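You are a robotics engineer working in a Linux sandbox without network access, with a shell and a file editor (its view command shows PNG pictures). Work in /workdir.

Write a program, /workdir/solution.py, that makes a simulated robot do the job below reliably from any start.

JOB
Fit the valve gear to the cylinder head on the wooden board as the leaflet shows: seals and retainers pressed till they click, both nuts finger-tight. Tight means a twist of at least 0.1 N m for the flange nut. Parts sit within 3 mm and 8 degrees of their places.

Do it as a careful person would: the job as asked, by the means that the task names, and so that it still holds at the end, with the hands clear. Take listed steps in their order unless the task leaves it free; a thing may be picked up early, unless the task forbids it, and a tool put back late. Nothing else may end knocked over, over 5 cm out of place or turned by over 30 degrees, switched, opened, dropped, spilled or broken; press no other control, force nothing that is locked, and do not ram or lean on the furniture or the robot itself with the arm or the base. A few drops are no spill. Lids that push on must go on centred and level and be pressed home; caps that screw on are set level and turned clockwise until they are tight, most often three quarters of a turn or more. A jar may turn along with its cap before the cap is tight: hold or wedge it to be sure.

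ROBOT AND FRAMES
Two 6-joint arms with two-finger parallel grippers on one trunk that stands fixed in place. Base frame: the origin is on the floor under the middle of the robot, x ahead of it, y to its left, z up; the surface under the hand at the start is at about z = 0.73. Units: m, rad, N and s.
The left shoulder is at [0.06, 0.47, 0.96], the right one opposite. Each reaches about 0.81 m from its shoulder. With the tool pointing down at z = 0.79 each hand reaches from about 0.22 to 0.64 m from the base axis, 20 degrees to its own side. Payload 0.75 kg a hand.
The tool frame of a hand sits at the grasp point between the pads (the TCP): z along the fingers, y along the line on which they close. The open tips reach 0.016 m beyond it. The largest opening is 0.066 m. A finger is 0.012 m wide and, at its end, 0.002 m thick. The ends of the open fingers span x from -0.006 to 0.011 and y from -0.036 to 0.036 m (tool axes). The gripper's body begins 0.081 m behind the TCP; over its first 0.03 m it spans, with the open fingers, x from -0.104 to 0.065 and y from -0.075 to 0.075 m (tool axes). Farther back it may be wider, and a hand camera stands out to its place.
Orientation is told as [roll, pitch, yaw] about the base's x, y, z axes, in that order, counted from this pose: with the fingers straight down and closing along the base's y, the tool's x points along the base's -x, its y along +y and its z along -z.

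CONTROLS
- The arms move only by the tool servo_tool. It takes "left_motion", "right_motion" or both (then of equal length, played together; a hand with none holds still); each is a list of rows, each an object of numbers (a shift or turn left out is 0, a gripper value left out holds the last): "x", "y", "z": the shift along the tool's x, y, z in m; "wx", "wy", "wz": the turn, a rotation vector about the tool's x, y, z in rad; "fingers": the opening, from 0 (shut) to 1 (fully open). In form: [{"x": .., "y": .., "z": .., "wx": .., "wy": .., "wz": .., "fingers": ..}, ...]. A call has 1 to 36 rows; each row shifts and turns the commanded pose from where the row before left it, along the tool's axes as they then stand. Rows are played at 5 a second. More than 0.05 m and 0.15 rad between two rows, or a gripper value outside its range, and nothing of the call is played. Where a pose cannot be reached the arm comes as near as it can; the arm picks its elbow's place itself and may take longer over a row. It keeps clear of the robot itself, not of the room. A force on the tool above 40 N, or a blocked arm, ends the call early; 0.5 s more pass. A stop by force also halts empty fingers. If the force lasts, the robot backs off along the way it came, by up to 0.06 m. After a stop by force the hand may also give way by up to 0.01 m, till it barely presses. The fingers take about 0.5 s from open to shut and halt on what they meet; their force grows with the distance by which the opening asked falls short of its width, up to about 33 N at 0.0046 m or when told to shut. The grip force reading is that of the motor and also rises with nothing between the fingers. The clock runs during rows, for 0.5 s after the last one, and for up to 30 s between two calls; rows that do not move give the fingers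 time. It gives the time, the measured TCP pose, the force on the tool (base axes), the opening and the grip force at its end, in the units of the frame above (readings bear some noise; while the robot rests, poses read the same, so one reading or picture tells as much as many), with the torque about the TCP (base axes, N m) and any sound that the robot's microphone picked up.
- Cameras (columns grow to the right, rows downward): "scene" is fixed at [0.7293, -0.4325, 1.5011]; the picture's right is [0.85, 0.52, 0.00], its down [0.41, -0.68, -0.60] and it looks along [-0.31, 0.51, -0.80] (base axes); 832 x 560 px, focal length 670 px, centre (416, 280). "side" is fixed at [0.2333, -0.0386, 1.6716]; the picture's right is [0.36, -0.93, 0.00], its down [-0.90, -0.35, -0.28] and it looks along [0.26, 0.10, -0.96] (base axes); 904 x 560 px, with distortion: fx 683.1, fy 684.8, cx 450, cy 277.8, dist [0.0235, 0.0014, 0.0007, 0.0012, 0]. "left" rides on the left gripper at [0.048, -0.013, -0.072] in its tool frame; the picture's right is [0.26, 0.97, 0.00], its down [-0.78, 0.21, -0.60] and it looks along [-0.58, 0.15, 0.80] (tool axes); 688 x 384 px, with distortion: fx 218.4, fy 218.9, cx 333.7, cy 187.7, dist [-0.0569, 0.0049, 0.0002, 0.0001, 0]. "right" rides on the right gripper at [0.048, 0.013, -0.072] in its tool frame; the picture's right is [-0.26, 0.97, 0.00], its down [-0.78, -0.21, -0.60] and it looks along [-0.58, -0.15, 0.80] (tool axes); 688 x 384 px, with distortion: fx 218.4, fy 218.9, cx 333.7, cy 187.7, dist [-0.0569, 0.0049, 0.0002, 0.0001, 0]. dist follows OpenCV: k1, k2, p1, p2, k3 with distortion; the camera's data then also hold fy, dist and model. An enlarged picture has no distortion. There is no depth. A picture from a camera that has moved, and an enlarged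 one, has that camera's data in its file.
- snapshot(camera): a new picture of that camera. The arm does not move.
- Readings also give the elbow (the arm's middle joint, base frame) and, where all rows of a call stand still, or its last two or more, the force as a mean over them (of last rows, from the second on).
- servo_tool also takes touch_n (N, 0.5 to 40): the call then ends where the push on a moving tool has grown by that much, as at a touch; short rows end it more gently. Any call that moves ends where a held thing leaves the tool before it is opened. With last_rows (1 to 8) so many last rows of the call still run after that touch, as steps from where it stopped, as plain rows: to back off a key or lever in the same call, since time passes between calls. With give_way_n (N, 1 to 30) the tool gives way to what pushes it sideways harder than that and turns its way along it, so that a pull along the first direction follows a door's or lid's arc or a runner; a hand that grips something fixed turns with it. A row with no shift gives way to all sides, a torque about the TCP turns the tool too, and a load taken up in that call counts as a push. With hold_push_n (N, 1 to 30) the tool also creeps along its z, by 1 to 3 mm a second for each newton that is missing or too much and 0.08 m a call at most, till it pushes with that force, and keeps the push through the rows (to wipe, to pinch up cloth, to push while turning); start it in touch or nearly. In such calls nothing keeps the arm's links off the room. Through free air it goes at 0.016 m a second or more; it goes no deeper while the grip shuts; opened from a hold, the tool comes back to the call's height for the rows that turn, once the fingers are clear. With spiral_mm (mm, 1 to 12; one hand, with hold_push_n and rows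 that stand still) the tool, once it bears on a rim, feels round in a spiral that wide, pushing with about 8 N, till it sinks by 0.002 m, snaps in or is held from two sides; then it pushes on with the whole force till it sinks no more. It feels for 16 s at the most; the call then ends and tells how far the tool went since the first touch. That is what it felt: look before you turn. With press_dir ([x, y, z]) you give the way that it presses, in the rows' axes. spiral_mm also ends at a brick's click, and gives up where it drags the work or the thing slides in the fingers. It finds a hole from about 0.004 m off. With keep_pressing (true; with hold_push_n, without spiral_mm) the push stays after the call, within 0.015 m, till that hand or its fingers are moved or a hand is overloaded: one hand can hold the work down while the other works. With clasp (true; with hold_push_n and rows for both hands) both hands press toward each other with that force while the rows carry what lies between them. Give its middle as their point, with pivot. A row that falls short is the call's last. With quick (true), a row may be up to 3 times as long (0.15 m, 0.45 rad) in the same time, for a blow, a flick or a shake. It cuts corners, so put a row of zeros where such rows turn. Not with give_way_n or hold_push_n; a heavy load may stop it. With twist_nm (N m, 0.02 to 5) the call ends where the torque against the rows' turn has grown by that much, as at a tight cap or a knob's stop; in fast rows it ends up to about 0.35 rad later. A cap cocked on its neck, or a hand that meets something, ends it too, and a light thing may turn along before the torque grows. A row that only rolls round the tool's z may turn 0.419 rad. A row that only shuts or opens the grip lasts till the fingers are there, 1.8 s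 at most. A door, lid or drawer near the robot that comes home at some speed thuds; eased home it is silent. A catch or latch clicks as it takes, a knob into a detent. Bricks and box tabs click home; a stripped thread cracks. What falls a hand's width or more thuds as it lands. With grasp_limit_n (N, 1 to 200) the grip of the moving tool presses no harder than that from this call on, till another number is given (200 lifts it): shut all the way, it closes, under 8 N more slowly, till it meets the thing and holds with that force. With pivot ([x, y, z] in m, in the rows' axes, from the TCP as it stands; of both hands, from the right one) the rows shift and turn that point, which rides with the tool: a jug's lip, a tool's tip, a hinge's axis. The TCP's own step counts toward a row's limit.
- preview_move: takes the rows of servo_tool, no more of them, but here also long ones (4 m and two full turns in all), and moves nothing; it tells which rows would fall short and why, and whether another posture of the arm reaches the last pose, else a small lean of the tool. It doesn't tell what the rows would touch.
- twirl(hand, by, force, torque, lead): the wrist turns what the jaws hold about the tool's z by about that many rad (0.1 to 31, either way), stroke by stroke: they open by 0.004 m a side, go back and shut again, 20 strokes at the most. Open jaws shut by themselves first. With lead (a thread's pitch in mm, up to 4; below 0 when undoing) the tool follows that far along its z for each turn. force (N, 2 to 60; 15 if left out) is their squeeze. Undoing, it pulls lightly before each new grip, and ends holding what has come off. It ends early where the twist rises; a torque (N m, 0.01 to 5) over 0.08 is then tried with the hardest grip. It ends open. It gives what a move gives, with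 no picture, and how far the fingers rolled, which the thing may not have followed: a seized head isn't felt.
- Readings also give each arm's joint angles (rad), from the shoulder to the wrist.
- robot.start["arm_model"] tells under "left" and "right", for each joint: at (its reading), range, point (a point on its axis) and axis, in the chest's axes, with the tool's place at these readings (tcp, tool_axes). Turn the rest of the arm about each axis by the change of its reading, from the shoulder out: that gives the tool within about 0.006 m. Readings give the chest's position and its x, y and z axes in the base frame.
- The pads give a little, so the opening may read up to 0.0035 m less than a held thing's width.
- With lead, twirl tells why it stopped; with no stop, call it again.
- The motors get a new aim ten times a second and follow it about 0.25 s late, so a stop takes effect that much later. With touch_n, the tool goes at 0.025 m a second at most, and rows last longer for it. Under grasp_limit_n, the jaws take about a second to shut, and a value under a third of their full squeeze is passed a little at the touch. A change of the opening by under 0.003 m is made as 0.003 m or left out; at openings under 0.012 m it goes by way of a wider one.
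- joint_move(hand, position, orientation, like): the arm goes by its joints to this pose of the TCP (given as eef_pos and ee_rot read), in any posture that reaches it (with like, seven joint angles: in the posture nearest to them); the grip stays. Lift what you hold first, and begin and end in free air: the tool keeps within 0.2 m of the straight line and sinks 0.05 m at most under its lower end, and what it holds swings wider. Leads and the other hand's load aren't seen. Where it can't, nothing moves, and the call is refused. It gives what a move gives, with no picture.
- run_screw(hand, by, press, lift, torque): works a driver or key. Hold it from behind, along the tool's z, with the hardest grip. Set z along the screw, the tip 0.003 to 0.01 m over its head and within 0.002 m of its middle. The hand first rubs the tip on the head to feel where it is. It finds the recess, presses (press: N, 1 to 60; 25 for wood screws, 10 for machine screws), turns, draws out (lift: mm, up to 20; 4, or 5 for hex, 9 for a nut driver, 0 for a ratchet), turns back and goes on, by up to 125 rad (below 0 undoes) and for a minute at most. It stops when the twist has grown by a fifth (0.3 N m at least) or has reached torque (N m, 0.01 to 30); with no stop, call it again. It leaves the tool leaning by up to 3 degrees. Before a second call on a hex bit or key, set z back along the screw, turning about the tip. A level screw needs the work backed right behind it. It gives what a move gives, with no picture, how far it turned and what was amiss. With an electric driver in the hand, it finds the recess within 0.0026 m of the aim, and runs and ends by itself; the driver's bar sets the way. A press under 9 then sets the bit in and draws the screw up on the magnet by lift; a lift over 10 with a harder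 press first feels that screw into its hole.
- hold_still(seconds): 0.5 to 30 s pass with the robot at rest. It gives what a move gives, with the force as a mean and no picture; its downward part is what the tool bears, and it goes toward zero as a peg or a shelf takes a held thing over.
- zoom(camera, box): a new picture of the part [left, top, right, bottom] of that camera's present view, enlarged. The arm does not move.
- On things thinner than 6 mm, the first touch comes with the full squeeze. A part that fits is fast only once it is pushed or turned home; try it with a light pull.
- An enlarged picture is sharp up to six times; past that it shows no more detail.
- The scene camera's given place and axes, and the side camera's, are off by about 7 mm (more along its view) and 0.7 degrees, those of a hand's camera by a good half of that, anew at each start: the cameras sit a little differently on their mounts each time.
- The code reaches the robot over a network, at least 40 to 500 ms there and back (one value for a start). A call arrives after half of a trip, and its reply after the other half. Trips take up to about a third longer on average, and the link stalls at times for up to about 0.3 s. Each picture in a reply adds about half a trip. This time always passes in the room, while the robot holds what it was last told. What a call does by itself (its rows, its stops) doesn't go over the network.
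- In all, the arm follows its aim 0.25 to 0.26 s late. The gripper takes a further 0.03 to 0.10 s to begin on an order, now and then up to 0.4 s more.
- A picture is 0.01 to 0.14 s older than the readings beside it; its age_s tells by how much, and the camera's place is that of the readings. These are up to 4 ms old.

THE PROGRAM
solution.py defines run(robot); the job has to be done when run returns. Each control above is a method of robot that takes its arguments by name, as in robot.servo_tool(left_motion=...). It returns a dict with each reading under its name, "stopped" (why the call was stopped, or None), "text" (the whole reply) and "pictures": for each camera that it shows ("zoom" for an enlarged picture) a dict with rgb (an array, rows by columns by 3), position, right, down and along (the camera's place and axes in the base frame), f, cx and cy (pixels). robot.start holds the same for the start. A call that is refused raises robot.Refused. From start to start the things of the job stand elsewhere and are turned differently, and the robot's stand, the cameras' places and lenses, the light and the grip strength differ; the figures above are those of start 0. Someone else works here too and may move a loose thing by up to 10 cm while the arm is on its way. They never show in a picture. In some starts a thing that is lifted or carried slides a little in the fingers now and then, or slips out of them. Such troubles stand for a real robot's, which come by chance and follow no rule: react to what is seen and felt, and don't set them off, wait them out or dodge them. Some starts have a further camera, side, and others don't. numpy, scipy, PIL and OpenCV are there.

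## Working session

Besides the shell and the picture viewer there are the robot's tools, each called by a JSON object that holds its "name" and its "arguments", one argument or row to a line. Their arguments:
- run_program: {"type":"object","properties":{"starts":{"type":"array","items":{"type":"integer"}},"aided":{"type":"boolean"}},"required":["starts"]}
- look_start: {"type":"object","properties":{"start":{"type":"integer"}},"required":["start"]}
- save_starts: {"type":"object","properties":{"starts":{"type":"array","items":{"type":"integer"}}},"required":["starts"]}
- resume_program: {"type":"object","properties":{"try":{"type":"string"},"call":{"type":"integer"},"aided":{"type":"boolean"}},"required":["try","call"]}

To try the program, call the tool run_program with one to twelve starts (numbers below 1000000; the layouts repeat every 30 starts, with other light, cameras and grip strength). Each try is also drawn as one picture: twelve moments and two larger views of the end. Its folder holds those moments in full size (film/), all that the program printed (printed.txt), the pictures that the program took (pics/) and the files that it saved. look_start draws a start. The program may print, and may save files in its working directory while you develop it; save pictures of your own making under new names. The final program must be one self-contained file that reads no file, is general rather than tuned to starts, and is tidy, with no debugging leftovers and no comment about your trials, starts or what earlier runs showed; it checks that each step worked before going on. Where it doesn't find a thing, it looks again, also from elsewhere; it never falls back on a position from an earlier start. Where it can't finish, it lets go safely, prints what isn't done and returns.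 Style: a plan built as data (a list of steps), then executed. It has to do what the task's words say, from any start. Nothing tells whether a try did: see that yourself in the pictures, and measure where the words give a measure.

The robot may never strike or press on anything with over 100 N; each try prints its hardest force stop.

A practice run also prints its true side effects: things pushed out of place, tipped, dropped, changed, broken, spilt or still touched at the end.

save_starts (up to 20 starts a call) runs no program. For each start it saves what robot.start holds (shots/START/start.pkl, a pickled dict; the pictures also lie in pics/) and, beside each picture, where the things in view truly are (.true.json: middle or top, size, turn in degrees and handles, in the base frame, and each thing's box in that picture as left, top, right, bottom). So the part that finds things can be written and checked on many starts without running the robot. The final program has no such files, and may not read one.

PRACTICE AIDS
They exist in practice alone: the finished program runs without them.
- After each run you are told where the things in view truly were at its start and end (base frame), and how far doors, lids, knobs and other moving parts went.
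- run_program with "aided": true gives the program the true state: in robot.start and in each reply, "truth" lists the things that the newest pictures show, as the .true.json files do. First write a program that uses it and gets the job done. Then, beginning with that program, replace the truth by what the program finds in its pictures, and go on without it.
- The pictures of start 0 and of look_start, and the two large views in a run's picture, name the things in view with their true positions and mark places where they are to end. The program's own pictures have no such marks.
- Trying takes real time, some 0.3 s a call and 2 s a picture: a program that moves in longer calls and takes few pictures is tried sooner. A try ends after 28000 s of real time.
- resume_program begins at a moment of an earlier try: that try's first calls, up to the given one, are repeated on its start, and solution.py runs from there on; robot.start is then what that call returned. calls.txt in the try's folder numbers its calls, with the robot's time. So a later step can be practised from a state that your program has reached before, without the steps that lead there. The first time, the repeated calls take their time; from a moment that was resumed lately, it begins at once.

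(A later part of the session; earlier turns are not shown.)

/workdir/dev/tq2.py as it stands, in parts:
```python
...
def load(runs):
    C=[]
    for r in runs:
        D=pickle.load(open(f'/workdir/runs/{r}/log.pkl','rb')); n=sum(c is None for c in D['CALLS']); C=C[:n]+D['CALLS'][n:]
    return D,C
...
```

```bash
cd /workdir; grep -n -E "MARK|FAKE|TROUBLE|STOP| down |on post|GAVE|choose| see " runs/037_start26/notes.txt | cut -c1-200 | head -150
```

```text
1: 202 MARK 4 fit spring seat 2 of 2
2: 202 choose spring seat (-24.0, 0.0) [(3.3, 'l', 25), (3.8, 'l', 30), (4.5, 'l', 35)]
3: 206 see 0.17 8 [ 6.1  3.9  0.3 -0.2  0.2  0. ]
4: 207 see 0.14 0 [17.4  2.2  0.8  0.1  0.3 -0. ]
5: 208 see 0.21 -12 [ -4.4 -10.7  -0.2   0.3  -0.   -0. ]
6: 208 TROUBLE the spring seat is not where it was seen
10: 236 choose spring seat (-24.0, 0.0) [(2.9, 'l', 25), (3.6, 'l', 30), (4.7, 'l', 35)]
11: 238 see 0.64 8 [-4.3 -0.4  0.  -0.6 -1.2 -0. ]
16: 242 see 0.63 8 [ 0.   0.  -0.1 -1.3 -1.3 -0.1]
27: 270 FAKE deep 9.046721813972702 True
28: 270 TROUBLE fake deep
31: 278 on post 0.66 [-23.6   0.1  -0.3] [-19.3  -5.6]
32: 278 MARK 5 fit stem seal 1 of 2
33: 278 choose stem seal (24.0, 0.0) [(3.0, 'l', 30), (3.3, 'l', 35), (3.6, 'r', 35)]
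34: 280 see 0.66 0 [ 0.4  1.5  0.2 -0.4 -1.5  0. ]
37: 282 see 0.62 0 [-0.2  0.3  0.2  0.3 -0.8  0.1]
47: 300 FAKE high 37.41364355854804 False
48: 300 TROUBLE fake high
55: 316 choose stem seal (24.0, 0.0) [(3.7, 'r', 35), (4.0, 'r', 40), (4.8, 'l', 35)]
56: 320 see 0.64 0 [-0.7 -0.4 -0.7 -0.8  0.2 -0.3]
59: 322 see 0.59 0 [ 0.  -0.  -0.6 -0.4  0.5  0.2]
72: 350 down True [23.9  0.4 14.6] lag 4.1
74: 354 on post 0.54 [24.   0.1 11.2] [22.  -5.4]
82: 366 MARK 6 fit stem seal 2 of 2
83: 366 choose stem seal (-24.0, 0.0) [(2.3, 'l', 25), (2.6, 'l', 30), (3.1, 'l', 35)]
84: 370 see 0.65 0 [ 0.6 -1.   0.2  0.9 -0.5 -0.1]
87: 372 see 0.6 0 [ 0.   0.1  0.1  0.2 -1.1 -0.2]
99: 401 FAKE deep 14.986017215088632 True
100: 401 TROUBLE fake deep
103: 409 on post 0.74 [-24.2  -0.4  11.3] [-10.7 -11.5]
113: 424 MARK 7 fit inner spring 1 of 2
114: 424 choose inner spring (24.0, 0.0) [(2.7, 'l', 30), (3.0, 'l', 35), (3.5, 'r', 35)]
115: 426 see 0.59 0 [ -0.1  -0.4   0.    1.6   0.1 780.1]
118: 428 see 0.62 0 [-0.   0.1  0.1  1.4  1.  -1.4]
127: 446 FAKE high 37.74786358356885 False
128: 446 TROUBLE fake high
137: 464 choose inner spring (24.0, 0.0) [(3.5, 'r', 35), (3.5, 'r', 40), (4.5, 'l', 35)]
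138: 468 see 0.59 0 [ -0.6   0.   -0.2  -1.5  -0.1 -66.1]
141: 470 see 0.63 0 [  0.3  -0.1  -0.2  -1.6  -0.2 -37.1]
156: 506 down True [23.1 -0.1  3.1] lag 0.0
158: 510 on post 0.56 [23.6  0.2  1.8] [4.6 3.9]
159: 510 MARK 8 fit inner spring 2 of 2
160: 510 choose inner spring (-24.0, 0.0) [(2.1, 'l', 25), (2.4, 'l', 30), (3.0, 'l', 35)]
161: 514 see 0.61 0 [  0.7   0.5   0.2   0.6   1.  106. ]
164: 516 see 0.63 0 [0.2 0.1 0.4 0.  0.1 8.4]
176: 544 FAKE deep 17.046633808095013 True
177: 544 TROUBLE fake deep
180: 552 on post 0.54 [-24.6   0.2   1.6] [-2.4  5.3]
181: 552 MARK 9 fit outer spring 1 of 2
182: 552 choose outer spring (24.0, 0.0) [(3.1, 'l', 30), (3.2, 'l', 35), (3.8, 'r', 35)]
183: 554 see 0.08 0 [  2.7   3.4   0.1  -0.3   0.2 -16.4]
184: 555 see 0.09 -12 [  3.6  -9.6   0.2  -0.   -0.3 807.6]
185: 555 TROUBLE the outer spring is not where it was seen
188: 569 choose outer spring (24.0, 0.0) [(2.8, 'l', 30), (3.3, 'l', 35), (3.8, 'r', 35)]
189: 573 see 0.26 0 [-12.5   2.9  -0.5  -0.8  -0.1 -21. ]
190: 574 see 0.29 -12 [   -0.4    -0.2    -0.1    -0.1     0.8 -2266.4]
191: 574 TROUBLE the outer spring is not where it was seen
195: 602 choose outer spring (24.0, 0.0) [(2.9, 'l', 30), (3.2, 'l', 35), (3.8, 'r', 35)]
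196: 604 see 0.29 0 [  -2.8   -0.9    0.3   -0.3    0.1 3120.5]
197: 605 see 0.31 -12 [   10.3    -6.7     0.5    -1.      0.4 -3100.2]
198: 605 TROUBLE the outer spring is not where it was seen
202: 633 choose outer spring (24.0, 0.0) [(3.8, 'r', 35), (3.9, 'r', 40), (4.8, 'l', 35)]
203: 637 see 0.63 0 [   0.3    0.1   -0.7   -0.3   -0.3 2442.4]
208: 641 see 0.61 0 [  0.1   0.1  -0.7  -0.1   0.2 -27. ]
220: 662 FAKE high 37.91556448058731 False
221: 662 TROUBLE fake high
229: 681 choose outer spring (24.0, 0.0) [(4.8, 'l', 35), (5.4, 'r', 40), (5.5, 'l', 40)]
230: 685 see 0.15 0 [   -0.      0.4     0.1     0.     -0.  -1623.6]
231: 686 see 0.16 -12 [  -0.3    0.6   -0.2   -0.8    0.2 1601.4]
232: 686 TROUBLE the outer spring is not where it was seen
237: 728 choose outer spring (24.0, 0.0) [(5.4, 'r', 40), (6.8, 'r', 35), (11.3, 'r', 30)]
238: 730 see 0.61 0 [-0.6 -0.7 -0.7  0.2 -0.8  6. ]
241: 732 see 0.57 0 [  0.    0.2  -0.5   0.1   1.3 105.2]
257: 770 down True [22.9  1.1  4.3] lag 1.8
259: 774 on post 0.59 [23.   1.1  1.6] [  0.3 -11.6]
260: 774 MARK 10 fit outer spring 2 of 2
261: 774 choose outer spring (-24.0, 0.0) [(404.3, 'l', 30), (458.7, 'l', 25), (493.2, 'l', 35)]
262: 774 TROUBLE no outer spring was found within reach
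264: 778 choose outer spring (-24.0, 0.0) [(394.5, 'l', 30), (447.6, 'l', 25), (487.6, 'l', 35)]
265: 778 TROUBLE no outer spring was found within reach
267: 782 choose outer spring (-24.0, 0.0) [(421.5, 'l', 30), (478.2, 'l', 25), (517.4, 'l', 35)]
268: 782 TROUBLE no outer spring was found within reach
270: 786 choose outer spring (-24.0, 0.0) [(417.0, 'l', 30), (473.1, 'l', 25), (521.9, 'l', 35)]
271: 786 TROUBLE no outer spring was found within reach
273: 790 choose outer spring (-24.0, 0.0) [(433.6, 'l', 30), (491.9, 'l', 25), (527.1, 'l', 35)]
274: 790 TROUBLE no outer spring was found within reach
276: 794 choose outer spring (-24.0, 0.0) [(409.6, 'l', 30), (464.7, 'l', 25), (496.8, 'l', 35)]
277: 794 TROUBLE no outer spring was found within reach
278: 794 GAVE UP
```

View /workdir/runs/037_start26/film.png

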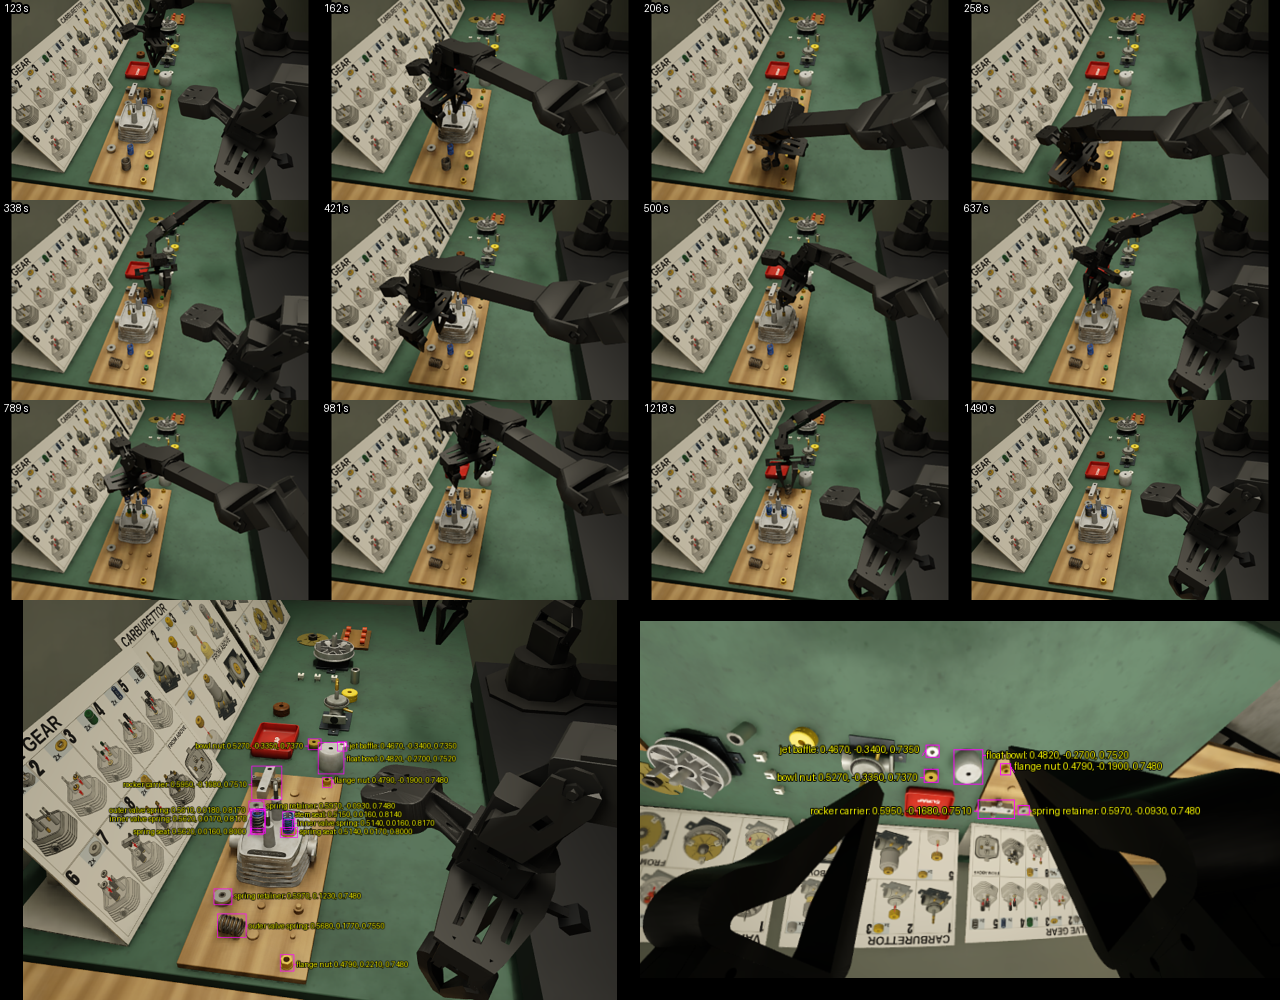

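```bash
cd /workdir; cat runs/036_start26/notes.txt | cut -c1-200 | sed -n 1,140p; grep -n -i -E "stop|force" runs/037_start26/calls.txt | head
```

```text
  56 MARK 3 fit spring seat 1 of 2
  66 parts [('spat', 475, -100, 749, 0.53), ('spat', 478, 125, 749, 0.49), ('stal', 475, -147, 741, 0.55), ('stal', 478, 173, 741, 0.52), ('inng', 533, -99, 741, 0.52), ('inng', 535, 124, 741, 0.52), 
  80 parts [('spat', 478, 124, 749, 0.61), ('spat', 475, -100, 749, 0.61), ('stal', 475, -147, 741, 0.77), ('stal', 478, 172, 741, 0.76), ('inng', 533, -100, 741, 0.63), ('inng', 535, 125, 741, 0.61),
  80 choose spring seat (24.0, 0.0) [(4.8, 'l', 30), (4.9, 'l', 35), (5.3, 'r', 35)]
  84 see 0.69 8 [-0.5 -0.7 -0.1 -0.7 -0.3  0. ]
  84   hover [ 1.9  8.2 13.9]
  85   hover [ 0.8 -0.1 -0.6]
  86 see 0.7 8 [ 0.1  0.1  0.3 -2.1 -0.2 -0. ]
  86   hover [ 0.6  0.9 -1.1]
  87   hover [-0.7 -0.4 -1. ]
  92   at [-0.1  0.4  0.2  1.8  0.5  0.1]
  94 hold 0.73 0.0266 [ 3.7  0.  14.4] [-1.5  0.5  0.4  3.6 -5.3  0.7]
  95 bring 2.5 297
  97 hold 0.63 0.0266 [ 3.5  0.1 14.7] [-0.1  0.   0.3 -0.1 -3.  -2.1]
  98 head 0.7 [-0.1 -0.2 -0.1 -0.  -0.1  0.9]
  98   hover [-3.5  0.2  7.7]
  99   hover [ 0.3  2.1 -5. ]
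 100   hover [ 0.7  0.4 -1.1]
 105 FAKE high 36.059982839532154 False
 105 TROUBLE fake high
 109 hold 0.64 0.0266 [ 3.5  0.1 14.8] [-0.1  0.   0.1 -1.1 -3.8 -1.8]
 110 STOP stopped in row 11 (left hand): the held thing left the tool; the commanded pose is now the measured one
 110 HEARD thud
 110 TROUBLE the left arm was stopped: stopped in row 11 (left hand): the held thing left the tool; the commanded pose is now the measured one
 115 find head 0.66 [ 0.2  0.3 -0.   0.2  0.9 -0.6]
 125 parts [('spat', 512, 175, 729, np.float64(0.59))]
 125 choose spring seat (24.0, 0.0) [(5.2, 'l', 35), (5.3, 'l', 30), (5.3, 'r', 35)]
 129 see 0.23 8 [-12.5  -4.3  -0.8   0.7  -0.    0.1]
 130 see 0.68 0 [-2.8  0.4  0.   0.3 -1.2 -0. ]
 130   hover [-3.9 -2.   1.5]
 131   hover [-0.3  0.5  0.8]
 132 see 0.65 0 [-0.1 -0.1  0.3  0.3 -2.4 -0.3]
 132   hover [0.3 0.8 0.6]
 139 TROUBLE the hand did not get down to the spring seat
 143 find head 0.67 [0.1 0.1 0.1 0.3 0.9 0.4]
 153 parts [('spat', 512, 175, 729, np.float64(0.59))]
 153 choose spring seat (24.0, 0.0) [(5.3, 'r', 35), (5.6, 'r', 40), (6.7, 'l', 30)]
 155 see 0.71 8 [-0.2  0.5 -0.7  0.4 -0.2  0. ]
 155   hover [ 2.  -7.2 16.6]
 156   hover [ 1.1 -1.1  1.2]
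 157 see 0.7 8 [ 0.1  0.2 -0.9  1.8  0.9 -0. ]
 157   hover [ 0.1 -1.4  1.3]
 162   at [ 0.3  0.5 -0.5  0.9 -0.7  4. ]
 164 hold 0.7 0.0266 [ 4.5 -0.1 13.2] [-0.1 -0.6  0.  -4.6 -3.1  0.1]
 165 bring 2.5 63
 167 hold 0.61 0.0266 [ 4.4 -0.2 13.3] [ -0.1  -0.1   0.1   4.2 -20.3 -10.6]
 168 head 0.74 [ 0.3  0.   0.   0.8  0.1 -2.5]
 168   hover [-0.7 -2.   1.5]
 169   hover [-0.1  1.4  7.6]
 170   hover [ 0.5 -0.1  1.9]
 185 hold 0.0 0.0266 [ 4.  -0.7 13.5] [-0.3 -0.6  0.2 -1.8 -0.2  0.4]
 185 down False [23.7  1.  17.6] lag 0.2
 187 head 0.68 [-0.2 -0.   0.   1.1 -1.3  0.8]
 187   hover [ 0.5  0.9 -4.6]
 188   hover [ 0.  -0.1  1. ]
 195 hold 0.0 0.0266 [ 4.3 -0.9 13.5] [-0.1 -0.7  0.2 -1.8 -0.  -0.2]
 195 down True [23.8  0.2  8.8] lag -1.1
 198 head 0.74 [ 0.1 -0.   0.3  0.8  0.2 -1.1]
 199 on post 0.0 [24.  0.  0.] [0. 0.]
 201 head 0.69 [-0.3 -0.1 -0.3 -0.8  0.3  1. ]
 202 on post 0.62 [23.6 -0.2  0.1] [ 19.  -24.1]
 202 MARK 4 fit spring seat 2 of 2
 202 choose spring seat (-24.0, 0.0) [(3.1, 'l', 25), (3.6, 'l', 30), (4.3, 'l', 35)]
 206 see 0.22 8 [-12.7   0.5  -0.2   0.5  -0.6  -0. ]
 207 see 0.53 0 [-2.8  0.2 -0.2  0.2 -1.3 -0.1]
 208 see 0.27 -12 [ 9.2 -0.5  0.3  0.   0.2  0. ]
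 208   hover [-1.2  3.6  4.2]
 209   hover [-0.4  1.1 -0.2]
 210 see 0.59 0 [ 0.1  0.1 -0.1  0.  -1.4 -0.1]
 210   hover [-0.3  1.4 -0.5]
 211   hover [ 0.4  0.1 -0.3]
 217 TROUBLE the hand did not get down to the spring seat
 221 find head 0.67 [0.2 0.  0.1 0.2 1.1 1.2]
 231 parts [('spat', 512, 175, 729, np.float64(0.6))]
 231 choose spring seat (-24.0, 0.0) [(5.1, 'l', 30), (5.8, 'l', 35), (6.2, 'l', 25)]
 235 see 0.22 8 [-10.8  -4.1  -0.3   0.7  -0.6   0. ]
 236 see 0.62 0 [-2.6  0.4 -0.1  0.5 -1.5  0.2]
 236   hover [-1.3 -3.3  2.4]
 237   hover [-0.6 -0.4  0.8]
 238 see 0.62 0 [-0.2 -0.   0.   0.2 -1.8 -0.1]
 238   hover [-0.1 -0.3  0.5]
 245 TROUBLE the hand did not get down to the spring seat
 249 find head 0.68 [-0.1 -0.   0.   0.3  1.   0.4]
 259 parts [('spat', 512, 175, 729, np.float64(0.5))]
 259 choose spring seat (-24.0, 0.0) [(7.3, 'l', 35), (7.7, 'l', 25), (8.1, 'l', 30)]
 263 see 0.22 8 [-12.7  -5.3  -0.8   0.3  -0.1   0. ]
 264 see 0.65 0 [-2.3  0.5  0.  -0.1 -1.  -0. ]
 264   hover [-3.3 -3.8  1.3]
 265   hover [-0.3  0.7 -0.8]
 266 see 0.63 0 [-0.4 -0.1  0.2  0.1 -2.   0.1]
 266   hover [ 0.4  0.9 -1.1]
 273 TROUBLE the hand did not get down to the spring seat
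 277 find head 0.67 [ 0.3 -0.   0.   0.3  1.3 -0.1]
 287 parts [('spat', 512, 175, 729, np.float64(0.37))]
 301 parts [('spat', 484, -200, 729, np.float64(0.44))]
 315 parts [('spat', 500, 171, 749, np.float64(0.62))]
 315 choose spring seat (-24.0, 0.0) [(2.8, 'l', 25), (3.3, 'l', 30), (4.0, 'l', 35)]
 319 see 0.25 8 [ 1.6  4.9 -0.2  0.1  0.3 -0. ]
 320 see 0.5 0 [ 9.   4.1 -0.   0.1 -0.5 -0. ]
 321 see 0.25 -12 [-4.6 -0.5 -0.1  0.  -0.   0. ]
 321   hover [-14.6  -1.   21.6]
 322   hover [ 1.1 -0.7  0.4]
 323   hover [-1.9  0.8 -1.5]
 324   hover [1.3 1.  0.6]
 325   hover [0.2 1.4 0.1]
 326 see 0.6 0 [ 0.3 -0.3 -0.1  0.1 -1.2  0.1]
 326   hover [0.  1.8 0.1]
 327   hover [-0.2 -1.2  0.3]
 333 TROUBLE the hand did not get down to the spring seat
 337 find head 0.68 [-0.1 -0.  -0.2  0.3  0.8 -0.6]
 347 parts [('spat', 512, 175, 729, np.float64(0.44))]
 361 parts [('spat', 512, 175, 729, np.float64(0.44))]
 375 parts [('spat', 501, 177, 749, np.float64(0.54))]
 375 choose spring seat (-24.0, 0.0) [(4.7, 'l', 30), (5.3, 'l', 35), (5.9, 'l', 25)]
 379 see 0.23 8 [ 1.5 -6.1 -0.2 -0.2 -0.2 -0. ]
 380 see 0.6 0 [ 8.7 -1.3 -0.2  0.2  0.   0. ]
 380   hover [-12.9   0.7  20.5]
 381   hover [-0.2  0.3  0.2]
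 382 see 0.65 0 [-0.3  0.3 -0.1  0.2 -1.5 -0.1]
 382   hover [ 0.3  0.1 -0.3]
 389 TROUBLE the hand did not get down to the spring seat
 393 find head 0.68 [-0.1 -0.1  0.1  0.6  1.   0.1]
 403 parts [('spat', 512, 175, 729, np.float64(0.42))]
 417 parts [('spat', 484, -199, 729, np.float64(0.43))]
 431 parts [('spat', 494, 216, 729, np.float64(0.44))]
 431 choose spring seat (-24.0, 0.0) [(3.7, 'l', 25), (4.7, 'l', 30), (6.0, 'l', 35)]
 435 see 0.2 8 [-15.    2.5  -0.5  -0.1  -0.3  -0. ]
 436 see 0.13 0 [-4.6 -2.5 -0.1  0.   0.   0. ]
 437 see 0.2 -12 [-3.2 -5.3 -0.  -0.1  0.  -0. ]
 437 TROUBLE the spring seat is not where it was seen
 437 GAVE UP
```

```bash
cd /workdir; cat src/d_arm.py; cat src/f_cell.py
```

```text
# ---------------------------------------------------------------- arms

class Link:
    """Passes calls on to the robot and counts the clicks that it hears."""

    def __init__(self, robot):
        self.robot, self.start, self.clicks = robot, robot.start, 0

    def call(self, control, **arguments):
        try:
            reply = getattr(self.robot, control)(**arguments)
        except self.robot.Refused as refusal:
            raise Trouble(f'the robot refused a call: {refusal}') from refusal
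        self.clicks += 'snap' in str(reply.get('heard'))
        return reply

    def zoom(self, camera, pose, point, radius):
        """An enlarged picture of what lies within radius of a point, from a camera at a pose."""
        lens = self.start['pictures'][camera]
        height, width = lens['rgb'].shape[:2]
        local = carry(inverse(pose), point)
        ray = local[:2] / max(local[2], 0.01)
        k1, k2 = lens.get('dist', (0, 0))[:2]
        squared = min(ray @ ray, 4.0)
        centre = np.array([lens['cx'], lens['cy']]) + lens['f'] * ray * (1 + k1 * squared + k2 * squared ** 2)
        half = np.clip(lens['f'] * radius / max(local[2], 0.01) * np.sqrt(1 + squared), height / 12, height / 2)
        half = np.array([half * width / height, half])
        centre = np.clip(centre, half, [width, height] - half)
        box = np.rint(np.r_[centre - half, centre + half]).astype(int).tolist()
        return self.call('zoom', camera=camera, box=box)['pictures']['zoom']


class Arm:
    """One arm: its kinematics, the errors of its readings, and moves that allow for its friction."""
    JOINTS = [0, 1, 3, 4, 5, 6]
    SAG = np.array([0, -12, 1, 0, 0, 0]) * 1e-3
    FRICTION = np.array([2.3, 22, 7, 2.5, 2.5, 2.5]) * 1e-3
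    STIFFNESS = np.array([200, 265, 280, 100, 140, 100])
    DOUBT = np.array([0.05] * 6 + [0.004] * 3 + [0.007] * 3 + [0.02] * 4)

    def __init__(self, link, name):
        self.link, self.name = link, name
        start, model = link.start, link.start['arm_model'][name]
        chest = frame(start['chest position'], square(np.transpose(start['chest axes'])))
        self.home, self.limits = np.array(model['at'])[self.JOINTS], np.array(model['range'])[self.JOINTS]
        self.pivots = carry(chest, np.array(model['point'])[self.JOINTS])
        self.axes = unit(np.array(model['axis'])[self.JOINTS]) @ chest[:3, :3].T
        self.rest = chest @ frame(model['tcp'], square(np.transpose(model['tool_axes'])))
        self.shoulder = self.pivots[1]
        self.mount = inverse(self.rest) @ camera_frame(start['pictures'][name])
        self.errors, self.grip = np.zeros(len(self.DOUBT)), np.eye(4)
        self.load, self.parked = None, False
        self.read(start)
        self.aim, self.way = self.q, np.zeros(6)
        self.command = self.chain(self.q + self.lead(self.q))[0]

    def chain(self, q):
        """The tool's pose as the robot reads it at these joint angles, and its Jacobian."""
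        turn, shift, axes, pivots = np.eye(3), np.zeros(3), [], []
        for axis, pivot, angle in zip(self.axes, self.pivots, q - self.home):
            axes.append(turn @ axis)
            pivots.append(turn @ pivot + shift)
            turn = turn @ rot(axis * angle)
            shift = pivots[-1] - turn @ pivot
        pose = frame(shift, turn) @ self.rest
        return pose, np.c_[np.cross(axes, pose[:3, 3] - pivots), axes].T

    def bent(self, q, errors):
        """The true joint angles: the readings with their offsets and what the weight bends."""
        levers = self.chain(q)[1][2, 1:5] / [0.5, 0.4, 0.2, 0.2]
        return q + errors[:6] + np.r_[0, errors[12:] * levers, 0]

    def camera(self, q, errors=None):
        errors = self.errors if errors is None else errors
        return self.chain(self.bent(q, errors))[0] @ nudged(self.mount, errors[6:12])

    def tool(self, q=None):
        """Where the grasp point truly is."""
        return self.chain(self.bent(self.q if q is None else q, self.errors))[0] @ self.grip

    def solve(self, pose, q):
        for _ in range(40):
            now, jacobian = self.chain(q)
            gap = difference(pose, now)
            if np.abs(gap).max() < 1e-5:
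                return q
            step = np.linalg.solve(jacobian.T @ jacobian + 1e-6 * np.eye(6), jacobian.T @ gap)
            q = np.clip(q + step * min(1, 0.4 / np.abs(step).max()), *self.limits.T)
        return None

    def joints_for(self, pose, seed, margin=0.02):
        """The readings at which the tool truly has this pose; None if it is out of easy reach."""
        true = self.solve(pose @ inverse(self.grip), self.bent(seed, self.errors))
        if true is None:
            return None
        q = true
        for _ in range(3):
            q = q + true - self.bent(q, self.errors)
        inside = (q > self.limits[:, 0] + margin) & (q < self.limits[:, 1] - margin)
        return q if inside.all() else None

    def heading_to(self, point):
        return np.arctan2(point[1] - self.shoulder[1], point[0] - self.shoulder[0])

    def read(self, reply):
        def field(key):
            return np.array(reply[f'{self.name}_{key}'])

        q = field('joint angles')[self.JOINTS]
        pose, jacobian = self.chain(q)
        told = frame(field('eef_pos'), Rotation.from_euler('xyz', field('ee_rot')).as_matrix() @ FINGERS_DOWN)
        weights = np.array([10, 10, 10, 1, 1, 1])
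        self.q = q + np.linalg.lstsq(np.vstack([weights[:, None] * jacobian, 1.4 * np.eye(6)]),
                                     np.r_[weights * difference(told, pose), np.zeros(6)], rcond=None)[0]
        self.width, self.reply = float(field('grip_width')), reply

    def posture(self, pose):
        """The usual posture for a pose, if it keeps the elbow and the wrist bent."""
        q = self.joints_for(pose, np.r_[self.heading_to(pose[:3, 3]), self.home[1:3], 0, 0.9, 0], 0.06)
        return q if q is not None and q[2] > 0.3 and q[4] > 0.12 else None

    def line(self, pose, step=0.02, start=None):
        """Joint angles along the straight line to a pose."""
        q = self.aim if start is None else start
        origin = self.tool(q)
        gap = difference(pose, origin)
        count = int(np.ceil(max(np.linalg.norm(gap[:3]) / step, np.linalg.norm(gap[3:]) / 0.1, 0.1) - 0.01))
        path = []
        for share in np.arange(1, count + 1) / count:
            q = self.joints_for(nudged(origin, gap * share), q)
            if q is None:
                raise Trouble(f'out of the {self.name} arm\'s reach')
            path.append(q)
        return path

    def swing(self, q, start=None):
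        """Joint angles along the straight line in joint space."""
        start = self.aim if start is None else start
        far = np.linalg.norm(self.tool(q)[:3, 3] - self.tool(start)[:3, 3])
        count = int(max(far / 0.025, np.abs(q - start).max() / 0.1)) + 2
        return [start + (q - start) * (0.5 - 0.5 * np.cos(np.pi * (k + 1) / count)) for k in range(count)]

    def arc(self, centre, angle, shift=np.zeros(3)):
        """Joint angles along a turn of the tool about an upright line that shifts meanwhile."""
        count, origin, path = int(np.ceil(abs(angle) / (5 * DEG))) or 1, self.tool(self.aim), [self.aim]
        for share in np.arange(1, count + 1) / count:
            path += self.line(shifted(turned(origin, centre, UP * angle * share), shift * share), start=path[-1])[-1:]
        return path[1:]

    def rows_to(self, command):
        gap = difference(command, self.command)
        count = int(max(np.linalg.norm(gap[:3]) / 0.049, np.linalg.norm(gap[3:]) / 0.145)) + 1
        rows = []
        for _ in range(count):
            step = gap.reshape(2, 3) / count @ self.command[:3, :3]
            rows.append(dict(zip(('x', 'y', 'z', 'wx', 'wy', 'wz'), step.ravel().tolist())))
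            self.command = nudged(self.command, gap / count)
        return rows

    def lead(self, q):
        """What each joint must be told beyond q, for the weight and for friction."""
        load = np.r_[1, abs(self.chain(q)[1][2, 1]) / 0.55, 1, 1, 1, 1]
        return load * (self.SAG + self.FRICTION * self.way)

    def rows(self, path):
        rows = []
        for q in path:
            self.way = np.clip(self.way + (q - self.aim) / 0.002, -1, 1)
            self.aim = q
            rows += self.rows_to(self.chain(q + self.lead(q))[0])
        return rows

    def play(self, rows, **options):
        """Plays rows; tells whether they all ran."""
        self.parked = False
        for first in range(0, len(rows), 36):
            self.read(self.link.call('servo_tool', **{f'{self.name}_motion': rows[first:first + 36]}, **options))
            if self.reply['stopped']:
                self.aim, self.way, self.command = self.q, np.zeros(6), self.chain(self.q)[0]
                return False
        return True

    def follow(self, rows):
        if not self.play(rows):
            raise Trouble(f'the {self.name} arm was stopped: {self.reply["stopped"]}')

    def settle(self, gain=1.0):
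        """Takes the place where the arm has come to rest in free air for its aim."""
        implied = self.chain(self.q + self.lead(self.q))[0]
        self.command = nudged(self.command, difference(implied, self.command) * ([gain] * 3 + [0.4 * gain] * 3))
        told = self.solve(self.command, self.q)
        self.aim = self.q if told is None else told - self.lead(self.q)

    def move(self, path, opening=None, gain=1.0):
        """A move through free air."""
        rows = self.rows(path) + [STILL]
        if opening is not None:
            rows[0]['fingers'] = finger_order(opening)
        self.follow(rows)
        self.settle(gain)

    def set_fingers(self, opening):
        self.play([{'fingers': finger_order(opening)}, STILL])
        self.settle()

    def place(self, point):
        """Where a point of the tool is."""
        return carry(self.tool(), point)

    def lag(self, point):
        """How far a point of the tool stays above where it is aimed."""
        return (self.place(point) - carry(self.tool(self.aim), point))[2]

    def jacobian(self, point):
        """How a point of the tool shifts with each joint."""
        pose, jacobian = self.chain(self.bent(self.q, self.errors))
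        return jacobian[:3] + np.cross(jacobian[3:].T, carry(pose @ self.grip, point) - pose[:3, 3]).T

    def hover(self, goal, point, tolerance, slant=np.zeros(3)):
        """Comes down to a pose, the same way each time, till the readings say that it is there."""
        aside = np.cross(UP, unit(goal[:3, 3] - self.shoulder)) * 0.002
        for attempt in range(7):
            miss = self.place(point) - carry(goal, point)
            note('  hover', miss * 1e3)
            if np.hypot(*(miss - slant * miss[2])[:2]) < tolerance * (1 + 0.1 * attempt) and abs(miss[2]) < 0.002:
                break
            path = self.line(shifted(goal, (UP + slant) * 0.012 + aside), 0.008)
            self.move(path + self.line(goal, 0.004, path[-1]), gain=0.6 if attempt else 0.9)
        self.settle()

    def lower(self, point, place, slack, slant=np.zeros(3), sway=0.0):
        """Takes a point of the tool down to a place in short steps, swaying where it sticks. Tells whether it got there."""
        free, stuck, least = [0, 4], False, self.lag(point)
        while (miss := self.place(point) - place)[2] > 0.0007:
            if self.lag(point) - least > slack:
                return False
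            drop = 0.0015 if stuck else max(miss[2] / np.ceil(miss[2] / 0.0035), 0.0015)
            q = self.line(shifted(self.tool(self.aim), -(UP + slant) * drop))[-1]
            rates = self.jacobian(point)
            q[free] -= 0.3 * np.linalg.solve(rates[:2, free], np.clip((miss - slant * miss[2])[:2], -0.002, 0.002))
            swing = np.eye(6)[0] * sway / np.linalg.norm(rates[:, 0])
            self.follow(self.rows([q + side * swing for side in ((1, 1, -1, -1, 0) if stuck and sway else (0,))]))
            progress = miss[2] - (self.place(point) - place)[2]
            stuck = progress < 0.35 * drop
            if progress > 0.6 * drop:
                least = min(self.lag(point), least + 0.3 * drop)
        return True

    def press(self, force, point):
        """Bears straight down with a point of the tool, each joint taking its share."""
        self.aim, self.way = self.q, np.array([0, 1, 0, 0, 0, 0])
        target = self.chain(self.q + self.lead(self.q) - force * self.jacobian(point)[2] / self.STIFFNESS)[0]
        middle = nudged(self.command, difference(target, self.command) / 2)
        return self.play(self.rows_to(middle) + self.rows_to(target) + [STILL] * 2)

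    def twist(self):
        """The torque on the tool about the vertical."""
        return self.reply[f'{self.name}_ft_torque'][2]

    def look(self, point, radius):
        """An enlarged picture from the hand's camera of what lies within radius of a point."""
        picture = self.link.zoom(self.name, self.camera(self.q), point, radius)
        q = self.solve(camera_frame(picture) @ inverse(self.mount), self.q)
        self.q = self.q if q is None else q
        return View(picture, self.camera(self.q))


def finger_order(opening):
    return float(np.clip((opening - 0.0007) / 0.0652, 0, 1))


# ---------------------------------------------------------------- the robot at its bench

class Bench:
    """The robot, what it knows of the things before it, and how it gets about among them."""

    def __init__(self, robot):
        self.link = Link(robot)
        self.arms = [Arm(self.link, name) for name in ('left', 'right')]
        self.head, self.head_pose, self.board = Head(), None, None
        self.parts, self.setbacks, self.surveyed = [], [], False

    def place_of(self, post, level):
        return carry(self.head_pose, np.array([*post, level]) * MM)

    def level_of(self, pose):
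        return (pose[2, 3] - self.head_pose[2, 3]) / MM

    def move_head(self, pose):
        for part in self.parts:
            if part.post is not None:
                part.pose = pose @ inverse(self.head_pose) @ part.pose
        self.head_pose = pose

    def known(self, kind):
        return [part for part in self.parts if part.kind.name == kind.name]

    def standing(self, without=None):
        """The shapes and poses of the head and of the parts that no hand holds."""
        things = [(part.kind.shape, part.pose) for part in self.parts if part is not without and part.held is None]
        return things if without is self.head else things + [(self.head, self.head_pose)]

    def view(self, arm, point, radius, target=None):
        """A picture from a hand's camera, with all that may hide the target."""
        view = arm.look(point, radius)
        view.screens = [(shape, pose) for shape, pose in self.standing(target) if np.linalg.norm(pose[:3, 3] - point) < 0.13]
        view.screens.append((Fingers(arm.width + 0.001), arm.tool()))
        if arm.load not in (None, target):
            view.screens.append((arm.load.kind.shape, arm.tool() @ arm.load.held))
        return view

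    def obstacles(self, without=None):
        columns = []
        for shape, pose in self.standing(without):
            x, y, radius, top = shape.columns().T
            columns.append(np.insert(carry(pose, np.c_[x, y, top]), 2, radius, axis=1))
        return np.vstack(columns)

    def clearance(self, arm, tool, opening, columns):
        """How near the hand comes to each obstacle."""
        camera = carry(arm.mount, grid([-21, 0, 21], [-21, 0, 21], [-20, 3]) * MM)
        points = carry(tool, np.vstack([hand_skin(round(opening, 3)), camera]))
        points = points[points[:, 2] < columns[:, 3].max(initial=0) + 0.02, None]
        beside = np.hypot(points[..., 0] - columns[:, 0], points[..., 1] - columns[:, 1]) - columns[:, 2]
        above = points[..., 2] - columns[:, 3]
        return np.where((beside > 0) & (above > 0), np.hypot(beside, above), np.maximum(beside, above)).min(initial=1)

    def stance(self, arm, grasp, place, rise, opening, headings, columns):
        """The best heading for a grasp at a place from where the hand can rise, and what speaks against it."""
        best = (np.inf, 0.0)
        distances = np.hypot(*(columns[:, :2] - place[:2]).T)
        columns = columns[(distances > 0.003) & (distances < 0.25)]
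        for heading in headings:
            if np.cos(heading - arm.heading_to(place)) < 0.3:
                continue
            tool = upright(place, heading) @ grasp
            low, high = arm.posture(tool), arm.posture(shifted(tool, UP * rise))
            if low is None or high is None:
                continue
            room = self.clearance(arm, tool, opening, columns)
            strains = (0.6 - high[2]) / 0.15, (0.25 - low[4]) / 0.1, (low[1] + 0.08 - arm.limits[1, 1]) / 0.03
            best = min(best, (3 * np.exp(-room / 0.003) + np.exp(strains).sum() + 1.5 * low[3] ** 2, heading))
        return best

    def aloft(self, arm, tool):
        """Joint angles for the tool raised until all that it may hold clears the head."""
        corner = carry(tool, TIP)
        rise = max(0.0, self.head_pose[2, 3] + 0.105 - corner[2])
        for lean in np.arange(0, 25, 3) * DEG:
            q = arm.posture(shifted(turned(tool, corner, -lean * tool[:3, 1]), UP * rise))
            if q is not None:
                return q
        raise Trouble(f'out of the {arm.name} arm\'s reach')

    def park(self, arm):
        heading = -np.sign(arm.shoulder[1]) * 25 * DEG
        place = arm.shoulder + [0.27 * np.cos(heading), 0.27 * np.sin(heading), 0.04]
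        if not arm.parked:
            arm.move(arm.swing(arm.posture(frame(place, leaning(heading, 10 * DEG)))))
        arm.parked = True

    def lift(self, arm):
        arm.move(arm.line(arm.tool(self.aloft(arm, arm.tool(arm.aim)))))

    def clear(self, arm):
        """Lifts a hand out of the work and takes it aside."""
        if not arm.parked and self.head_pose is not None:
            self.lift(arm)
        self.park(arm)

    def travel(self, arm, tool, opening=None, slant=np.zeros(3)):
        """Up, across and down to a pose, with the other arm out of the way."""
        for other in self.arms:
            if other is not arm:
                self.clear(other)
        near = shifted(tool, (UP + slant) * 0.012)
        up, over = self.aloft(arm, arm.tool(arm.aim)), self.aloft(arm, near)
        path = arm.line(arm.tool(up))
        path += arm.swing(over, path[-1]) + arm.line(near, start=over)
        arm.move(path + arm.line(tool, 0.005, path[-1]), opening)

    def rise_to(self, arm, level):
        """Lifts the fingertips straight up to a height above the deck."""
        tool = arm.tool(arm.aim)
        rise = max(self.head_pose[2, 3] + level * MM - carry(tool, TIP)[2], 0.003)
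        arm.move(arm.line(shifted(tool, UP * rise), 0.008))

    def station(self, arm, point, swivel, tilt, roll, distance):
        """Joint angles at which the fingers point at a place from a distance; None if it is out of reach."""
        heading = arm.heading_to(point)
        axes = leaning(heading + swivel * DEG, tilt * DEG) @ rot(UP * roll * DEG)
        for back in np.arange(5) * 0.02:
            q = arm.posture(frame(point - axes[:, 2] * distance * MM - back * rot(UP * heading)[:, 0], axes))
            if q is not None and q[2] > 0.6 and q[4] > 0.15:
                return q
        return None


@lru_cache(None)
def hand_skin(opening):
    return Fingers(opening).skin()
```

```bash
cd /workdir; ls runs | wc -l; ls runs | tr '\n' ' '; echo; grep -l "held thing left" runs/*/notes.txt runs/*/printed.txt 2>/dev/null; grep -h "STOP" runs/*/notes.txt | cut -c1-150 | sed 's/^ *[0-9]* //; s/row [0-9]*/row N/' | sort | uniq -c | sort -rn | head -20; head -5 runs/037_start26/calls.txt; grep -n -E "^ *(10[5-9]|11[0-2])\b" runs/037_start26/calls.txt | cut -c1-200
```

```text
75
003_start0 004_start1 005_start0 006_start0 007_start1 007_start12 007_start24 008_start1 008_start2 009_start1 010_start1 010_start2 011_start1 012_start12 012_start5 013_start12 014_start12 015_start12 016_start12 017_start12 018_start12 019_start12 020_start12 021_start12 022_start12 023_start12 024_start0 024_start1 024_start2 024_start3 025_start10 025_start11 025_start13 025_start4 025_start6 025_start7 025_start8 025_start9 026_start13 027_start13 027_start2 027_start7 028_start13 028_start14 028_start15 028_start16 028_start17 028_start18 028_start19 028_start20 028_start21 028_start22 029_start13 029_start22 029_start23 029_start25 029_start26 029_start27 030_start23 031_start1031 031_start20472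 031_start28 031_start29 031_start3363 031_start48214 031_start577 031_start60938 031_start7129 031_start812345 032_start17 033_start29 034_start25 035_start20 036_start26 037_start26 
runs/025_start13/notes.txt
runs/025_start8/notes.txt
runs/026_start13/notes.txt
runs/036_start26/notes.txt
runs/025_start13/printed.txt
runs/025_start8/printed.txt
runs/026_start13/printed.txt
runs/036_start26/printed.txt
      3 STOP stopped in row N (right hand): the held thing left the tool; the commanded pose is now the measured one
      1 STOP stopped in row N (left hand): the held thing left the tool; the commanded pose is now the measured one
      1 STOP stopped in row N (left hand): the force on the tool passed its limit at 40 N (the readings are from after the stop); the commanded pose is n
1 0.1 s zoom
2 1.3 s zoom
3 3.0 s servo_tool
4 6.2 s servo_tool
5 10.2 s servo_tool
105:105 232.2 s servo_tool
106:106 233.2 s servo_tool
107:107 234.6 s servo_tool
108:108 236.3 s servo_tool
109:109 236.4 s zoom
110:110 241.8 s servo_tool
111:111 242.8 s servo_tool
112:112 243.8 s servo_tool
```

```bash
cd /workdir; for r in 025_start13 025_start8 026_start13; do echo == $r; grep -n -B12 -A6 "held thing left the tool; the commanded pose is now the measured one$" runs/$r/notes.txt | grep -v hover | cut -c1-170 | head -50; done; grep -n -B8 -A6 "STOP" runs/037_start26/notes.txt | cut -c1-170
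```

```text
== 025_start13
394- 697 pressed 24 [ 1.6 -0.3 -0.4] [-13.39, -12.67, 20.22]
395- 700 MARK 13 fit rocker carrier 1 of 1
396- 700 choose rocker carrier (0.0, 0.0) [(4.1, 'r', 35), (4.3, 'r', 40), (9.0, 'r', 30)]
397- 702 see 0.75 0 [ 0.5  0.5 -0.7  3.4 -0.  -0.1]
400- 704 see 0.76 0 [ 0.1 -0.2 -0.8  3.4  0.2 -0.2]
404- 712   at [ 0.1 -0.4  0.5  0.4 -3.3  5.2]
405- 714 hold 0.77 0.0174 [-10.5  -0.1  34.8] [-2.  -1.8  0.8  3.1 -0.7  2. ]
406: 715 STOP stopped in row 6 (right hand): the held thing left the tool; the commanded pose is now the measured one
407: 715 TROUBLE the right arm was stopped: stopped in row 6 (right hand): the held thing left the tool; the commanded pose is now the measured one
408- 722 refind 0.24 [ -4.4  19.9   7.3 -21.8   2.   -3.4]
409- 726 refind 0.48 [-0.3 -0.2 -0.5  0.7  0.   1.2]
410- 736 parts [('roer', 599, -165, 739, np.float64(0.8))]
411- 736 choose rocker carrier (0.0, 0.0) [(5.8, 'r', 40), (7.1, 'r', 35), (9.8, 'r', 30)]
412- 740 see 0.76 0 [ 0.3  1.  -0.7  3.4  0.1 -0. ]
== 025_start8
218- 416 MARK 10 fit outer spring 2 of 2
219- 416 choose outer spring (-24.0, 0.0) [(2.8, 'r', 30), (3.2, 'r', 35), (3.5, 'r', 25)]
220- 420 see 0.57 0 [   0.8   -0.4   -0.4   -2.3   -0.8 2407.3]
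223- 422 see 0.54 0 [-0.1 -0.4 -0.3  1.4 -0.8  0.5]
228- 432   at [1.4 1.  0.5 5.  3.2 1.1]
229- 434 hold 0.5 0.026 [17.  -0.7 34.4] [ -0.6   1.5  -0.  -12.6  -4.8 -52.7]
230: 435 STOP stopped in row 6 (right hand): the held thing left the tool; the commanded pose is now the measured one
231: 435 TROUBLE the right arm was stopped: stopped in row 6 (right hand): the held thing left the tool; the commanded pose is now the measured one
232- 442 refind 0.68 [-0.5  0.1  0.3  1.3  1.6  1.9]
233- 452 parts [('oung', 533, -158, 742, np.float64(0.49))]
234- 452 choose outer spring (-24.0, 0.0) [(4.7, 'r', 35), (4.9, 'r', 25), (5.4, 'r', 40)]
235- 454 see 0.64 0 [   0.     0.1    0.5    0.2   -1.5 2496.9]
== 026_start13
1- 700 MARK 13 fit rocker carrier 1 of 1
2- 700 choose rocker carrier (0.0, 0.0) [(4.3, 'r', 35), (4.4, 'r', 40), (9.2, 'r', 30)]
3- 702 see 0.72 0 [ 0.4  0.3 -0.8  4.4 -0.4  0.3]
6- 704 see 0.71 0 [-0.1 -0.  -0.5  4.2 -0.4  0. ]
9- 711   at [-0.  -0.1 -0.3 -1.   2.9 -1.4]
10- 713 hold 0.71 0.0174 [-10.8  -0.   33.6] [-1.8 -2.4  0.3  9.8 -0.4  4.4]
11: 714 STOP stopped in row 6 (right hand): the held thing left the tool; the commanded pose is now the measured one
12: 714 TROUBLE the right arm was stopped: stopped in row 6 (right hand): the held thing left the tool; the commanded pose is now the measured one
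13- 721 refind 0.48 [-0.3  0.4 -0.3 -0.1  1.  -0.1]
14- 731 parts [('roer', 600, -163, 739, np.float64(0.77))]
15- 731 choose rocker carrier (0.0, 0.0) [(5.9, 'r', 40), (7.3, 'r', 35), (10.5, 'r', 30)]
16- 733 see 0.74 0 [ 0.2  1.1 -0.7  5.4  1.   2.9]
```

```bash
cd /workdir; cat dev/sh.py; ls runs/036_start26/film runs/037_start26/film; cat runs/036_start26/printed.txt; ls dev
```

```text
# sh.py RUN calls(comma / a-b) cols width [crop] [raw]
from lib import *
D=pickle.load(open(f'/workdir/runs/{sys.argv[1]}/log.pkl','rb')); want=[]
for s in sys.argv[2].split(','):
    want+=[s] if not s[0].isdigit() else range(int(s.split('-')[0]),int(s.split('-')[-1])+1)
ims=[]; crop=int(sys.argv[5]) if len(sys.argv)>5 else 688
for l in D['LOG']:
    if l['call'] in want or l['tag'].split()[-1] in want:
        v=mkview(l); P=v.trace(unpack(l['shape']),l['fit'])[0] if 'fit' in l and len(sys.argv)<7 else np.zeros((0,3))
        im=draw(v,P,1,g=.6); w=im.shape[1]; im=im[:,w//2-crop//2:w//2+crop//2].copy()
        ims.append(label(im,f"{l['call']} {l['tag'][-6:]} {l.get('score',0):.2f}"))
mont(ims,int(sys.argv[3]),'/workdir/v/a.png',int(sys.argv[4]))
runs/036_start26/film:
00_0s.png
01_39s.png
02_65s.png
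03_109s.png
04_141s.png
05_206s.png
06_256s.png
07_376s.png
08_475s.png
09_657s.png
10_774s.png
11_863s.png

runs/037_start26/film:
00_123s.png
01_162s.png
02_206s.png
03_258s.png
04_338s.png
05_421s.png
06_500s.png
07_637s.png
08_789s.png
09_981s.png
10_1218s.png
11_1490s.png
fit spring seat 1 of 2: fake high
fit spring seat 1 of 2: the left arm was stopped: stopped in row 11 (left hand): the held thing left the tool; the commanded pose is now the measured one
fit spring seat 1 of 2: the hand did not get down to the spring seat
fit spring seat 2 of 2: the hand did not get down to the spring seat
fit spring seat 2 of 2: the hand did not get down to the spring seat
fit spring seat 2 of 2: the hand did not get down to the spring seat
fit spring seat 2 of 2: the hand did not get down to the spring seat
fit spring seat 2 of 2: the hand did not get down to the spring seat
fit spring seat 2 of 2: the spring seat is not where it was seen
GAVE UP
arm0.py
arm1.py
base.py
cal.pkl
cal2.pkl
chk.py
drift.py
e1.py
e10.py
e11.py
e12.py
e13.py
e14.py
e15.py
e16.py
e17.py
e18.py
e19.py
e2.py
e20.py
e3.py
e4.py
e5.py
e6.py
e7.py
e8.py
e9.py
final.sh
fitm.py
head.pkl
headm.py
hook.py
lib.py
mk.sh
mont.py
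mount.pkl
plot.py
poses.pkl
rs.py
sh.py
shf.py
t1.py
t10.py
t11.py
t12.py
t13.py
t14.py
t15.py
t16.py
t17.py
t18.py
t19.py
t2.py
t20.py
t21.py
t22.py
t23.py
t24.py
t25.py
t26.py
t27.py
t28.py
t29.py
t3.py
t30.py
t31.py
t32.py
t33.py
t34.py
t35.py
t4.py
t40.py
t41.py
t42.py
t43.py
t44.py
t45.py
t46.py
t47.py
t48.py
t49.py
t5.py
t50.py
t51.py
t52.py
t53.py
t54.py
t55.py
t6.py
t7.py
t8.py
t9.py
tq.py
tq2.py
tq3.py
tr.py
vis0.py
```

```bash
cd /workdir; grep -l "passed its limit" runs/*/notes.txt; cat dev/hook.py; cd dev; cat > t56.py <<'E'
from lib import *
for run in ('036_start26','037_start26'):
    D=pickle.load(open(f'/workdir/runs/{run}/log.pkl','rb'))
    C=D['CALLS']; print(run,len(C),type(C[0]), C[0].keys() if isinstance(C[0],dict) else [type(x) for x in C[0]])
E
python3 t56.py
```

```text
runs/028_start17/notes.txt

import pickle, time, base64, zlib, traceback
np.set_printoptions(precision=1, suppress=True, linewidth=250)
LOG=[]; CALLS=[]; NOTES=[]; STATES={}
def note(*a):
    t=' '.join(str(x) for x in a); NOTES.append(f'{len(CALLS):4d} {t}')
def pack(x):
    if isinstance(x,Fingers): return ('F',x.opening*MM)
    if isinstance(x,Head): return ('H',)
    return ('K',[k.shape for k in KINDS].index(x))
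def keep(tag,view,**kw):
    if 'shape' in kw: kw['shape']=pack(kw['shape'])
    kw['screens']=[(pack(s),p) for s,p in view.screens]
    jpg=cv2.imencode('.jpg',view.image.astype(np.uint8),[1,97,cv2.IMWRITE_JPEG_SAMPLING_FACTOR,cv2.IMWRITE_JPEG_SAMPLING_FACTOR_444])[1]
    LOG.append(dict(tag=tag,call=len(CALLS),pic=dict(jpg=jpg,f=view.f,cx=view.centre[0]+.5,cy=view.centre[1]+.5),pose=view.pose,**kw))
def mark(B,name):
    if B.board is not None:
        STATES[name]=dict(call=len(CALLS),head=B.head_pose.copy(),board=B.board,clicks=B.link.clicks,parts=[([k.name for k in KINDS].index(p.kind.name),p.pose,p.score,p.post,p.held,p.source,p.clicks) for p in B.parts],
            arms=[{k:v for k,v in a.__dict__.items() if k not in('link','reply','load')} for a in B.arms])
    note('MARK',name)
class Spy:
    def __init__(s,robot,start=None): s.r=robot; s.start=start or robot.start; s.Refused=robot.Refused
    def __getattr__(s,n):
        def f(**kw):
            r=getattr(s.r,n)(**kw); CALLS.append((n,kw,{k:v for k,v in r.items() if k not in('pictures','text')}))
            if r.get('stopped'): note('STOP',r['stopped'])
            if r.get('heard'): note('HEARD',r['heard'])
            return r
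        return f
def restore(robot,blob):
    st,start=pickle.loads(zlib.decompress(base64.b64decode(blob)))
    for p in start['pictures'].values(): p['rgb']=np.zeros(p['rgb'],np.uint8)
    B=Fitter(Spy(robot,start)); B.head_pose=st['head']; B.board=st["board"]; B.surveyed=bool(st["parts"]); B.link.clicks=st['clicks']; B.parts=[Part(KINDS[k],*r) for k,*r in st['parts']]
    for a,d in zip(B.arms,st['arms']): a.__dict__.update(d)
    CALLS.extend([None]*st['call'])
    for a in B.arms: a.read(robot.start)
    return BTraceback (most recent call last):
  File "/workdir/dev/t56.py", line 4, in <module>
    C=D['CALLS']; print(run,len(C),type(C[0]), C[0].keys() if isinstance(C[0],dict) else [type(x) for x in C[0]])
                                                                                                           ~^^^
TypeError: 'NoneType' object is not iterable
```

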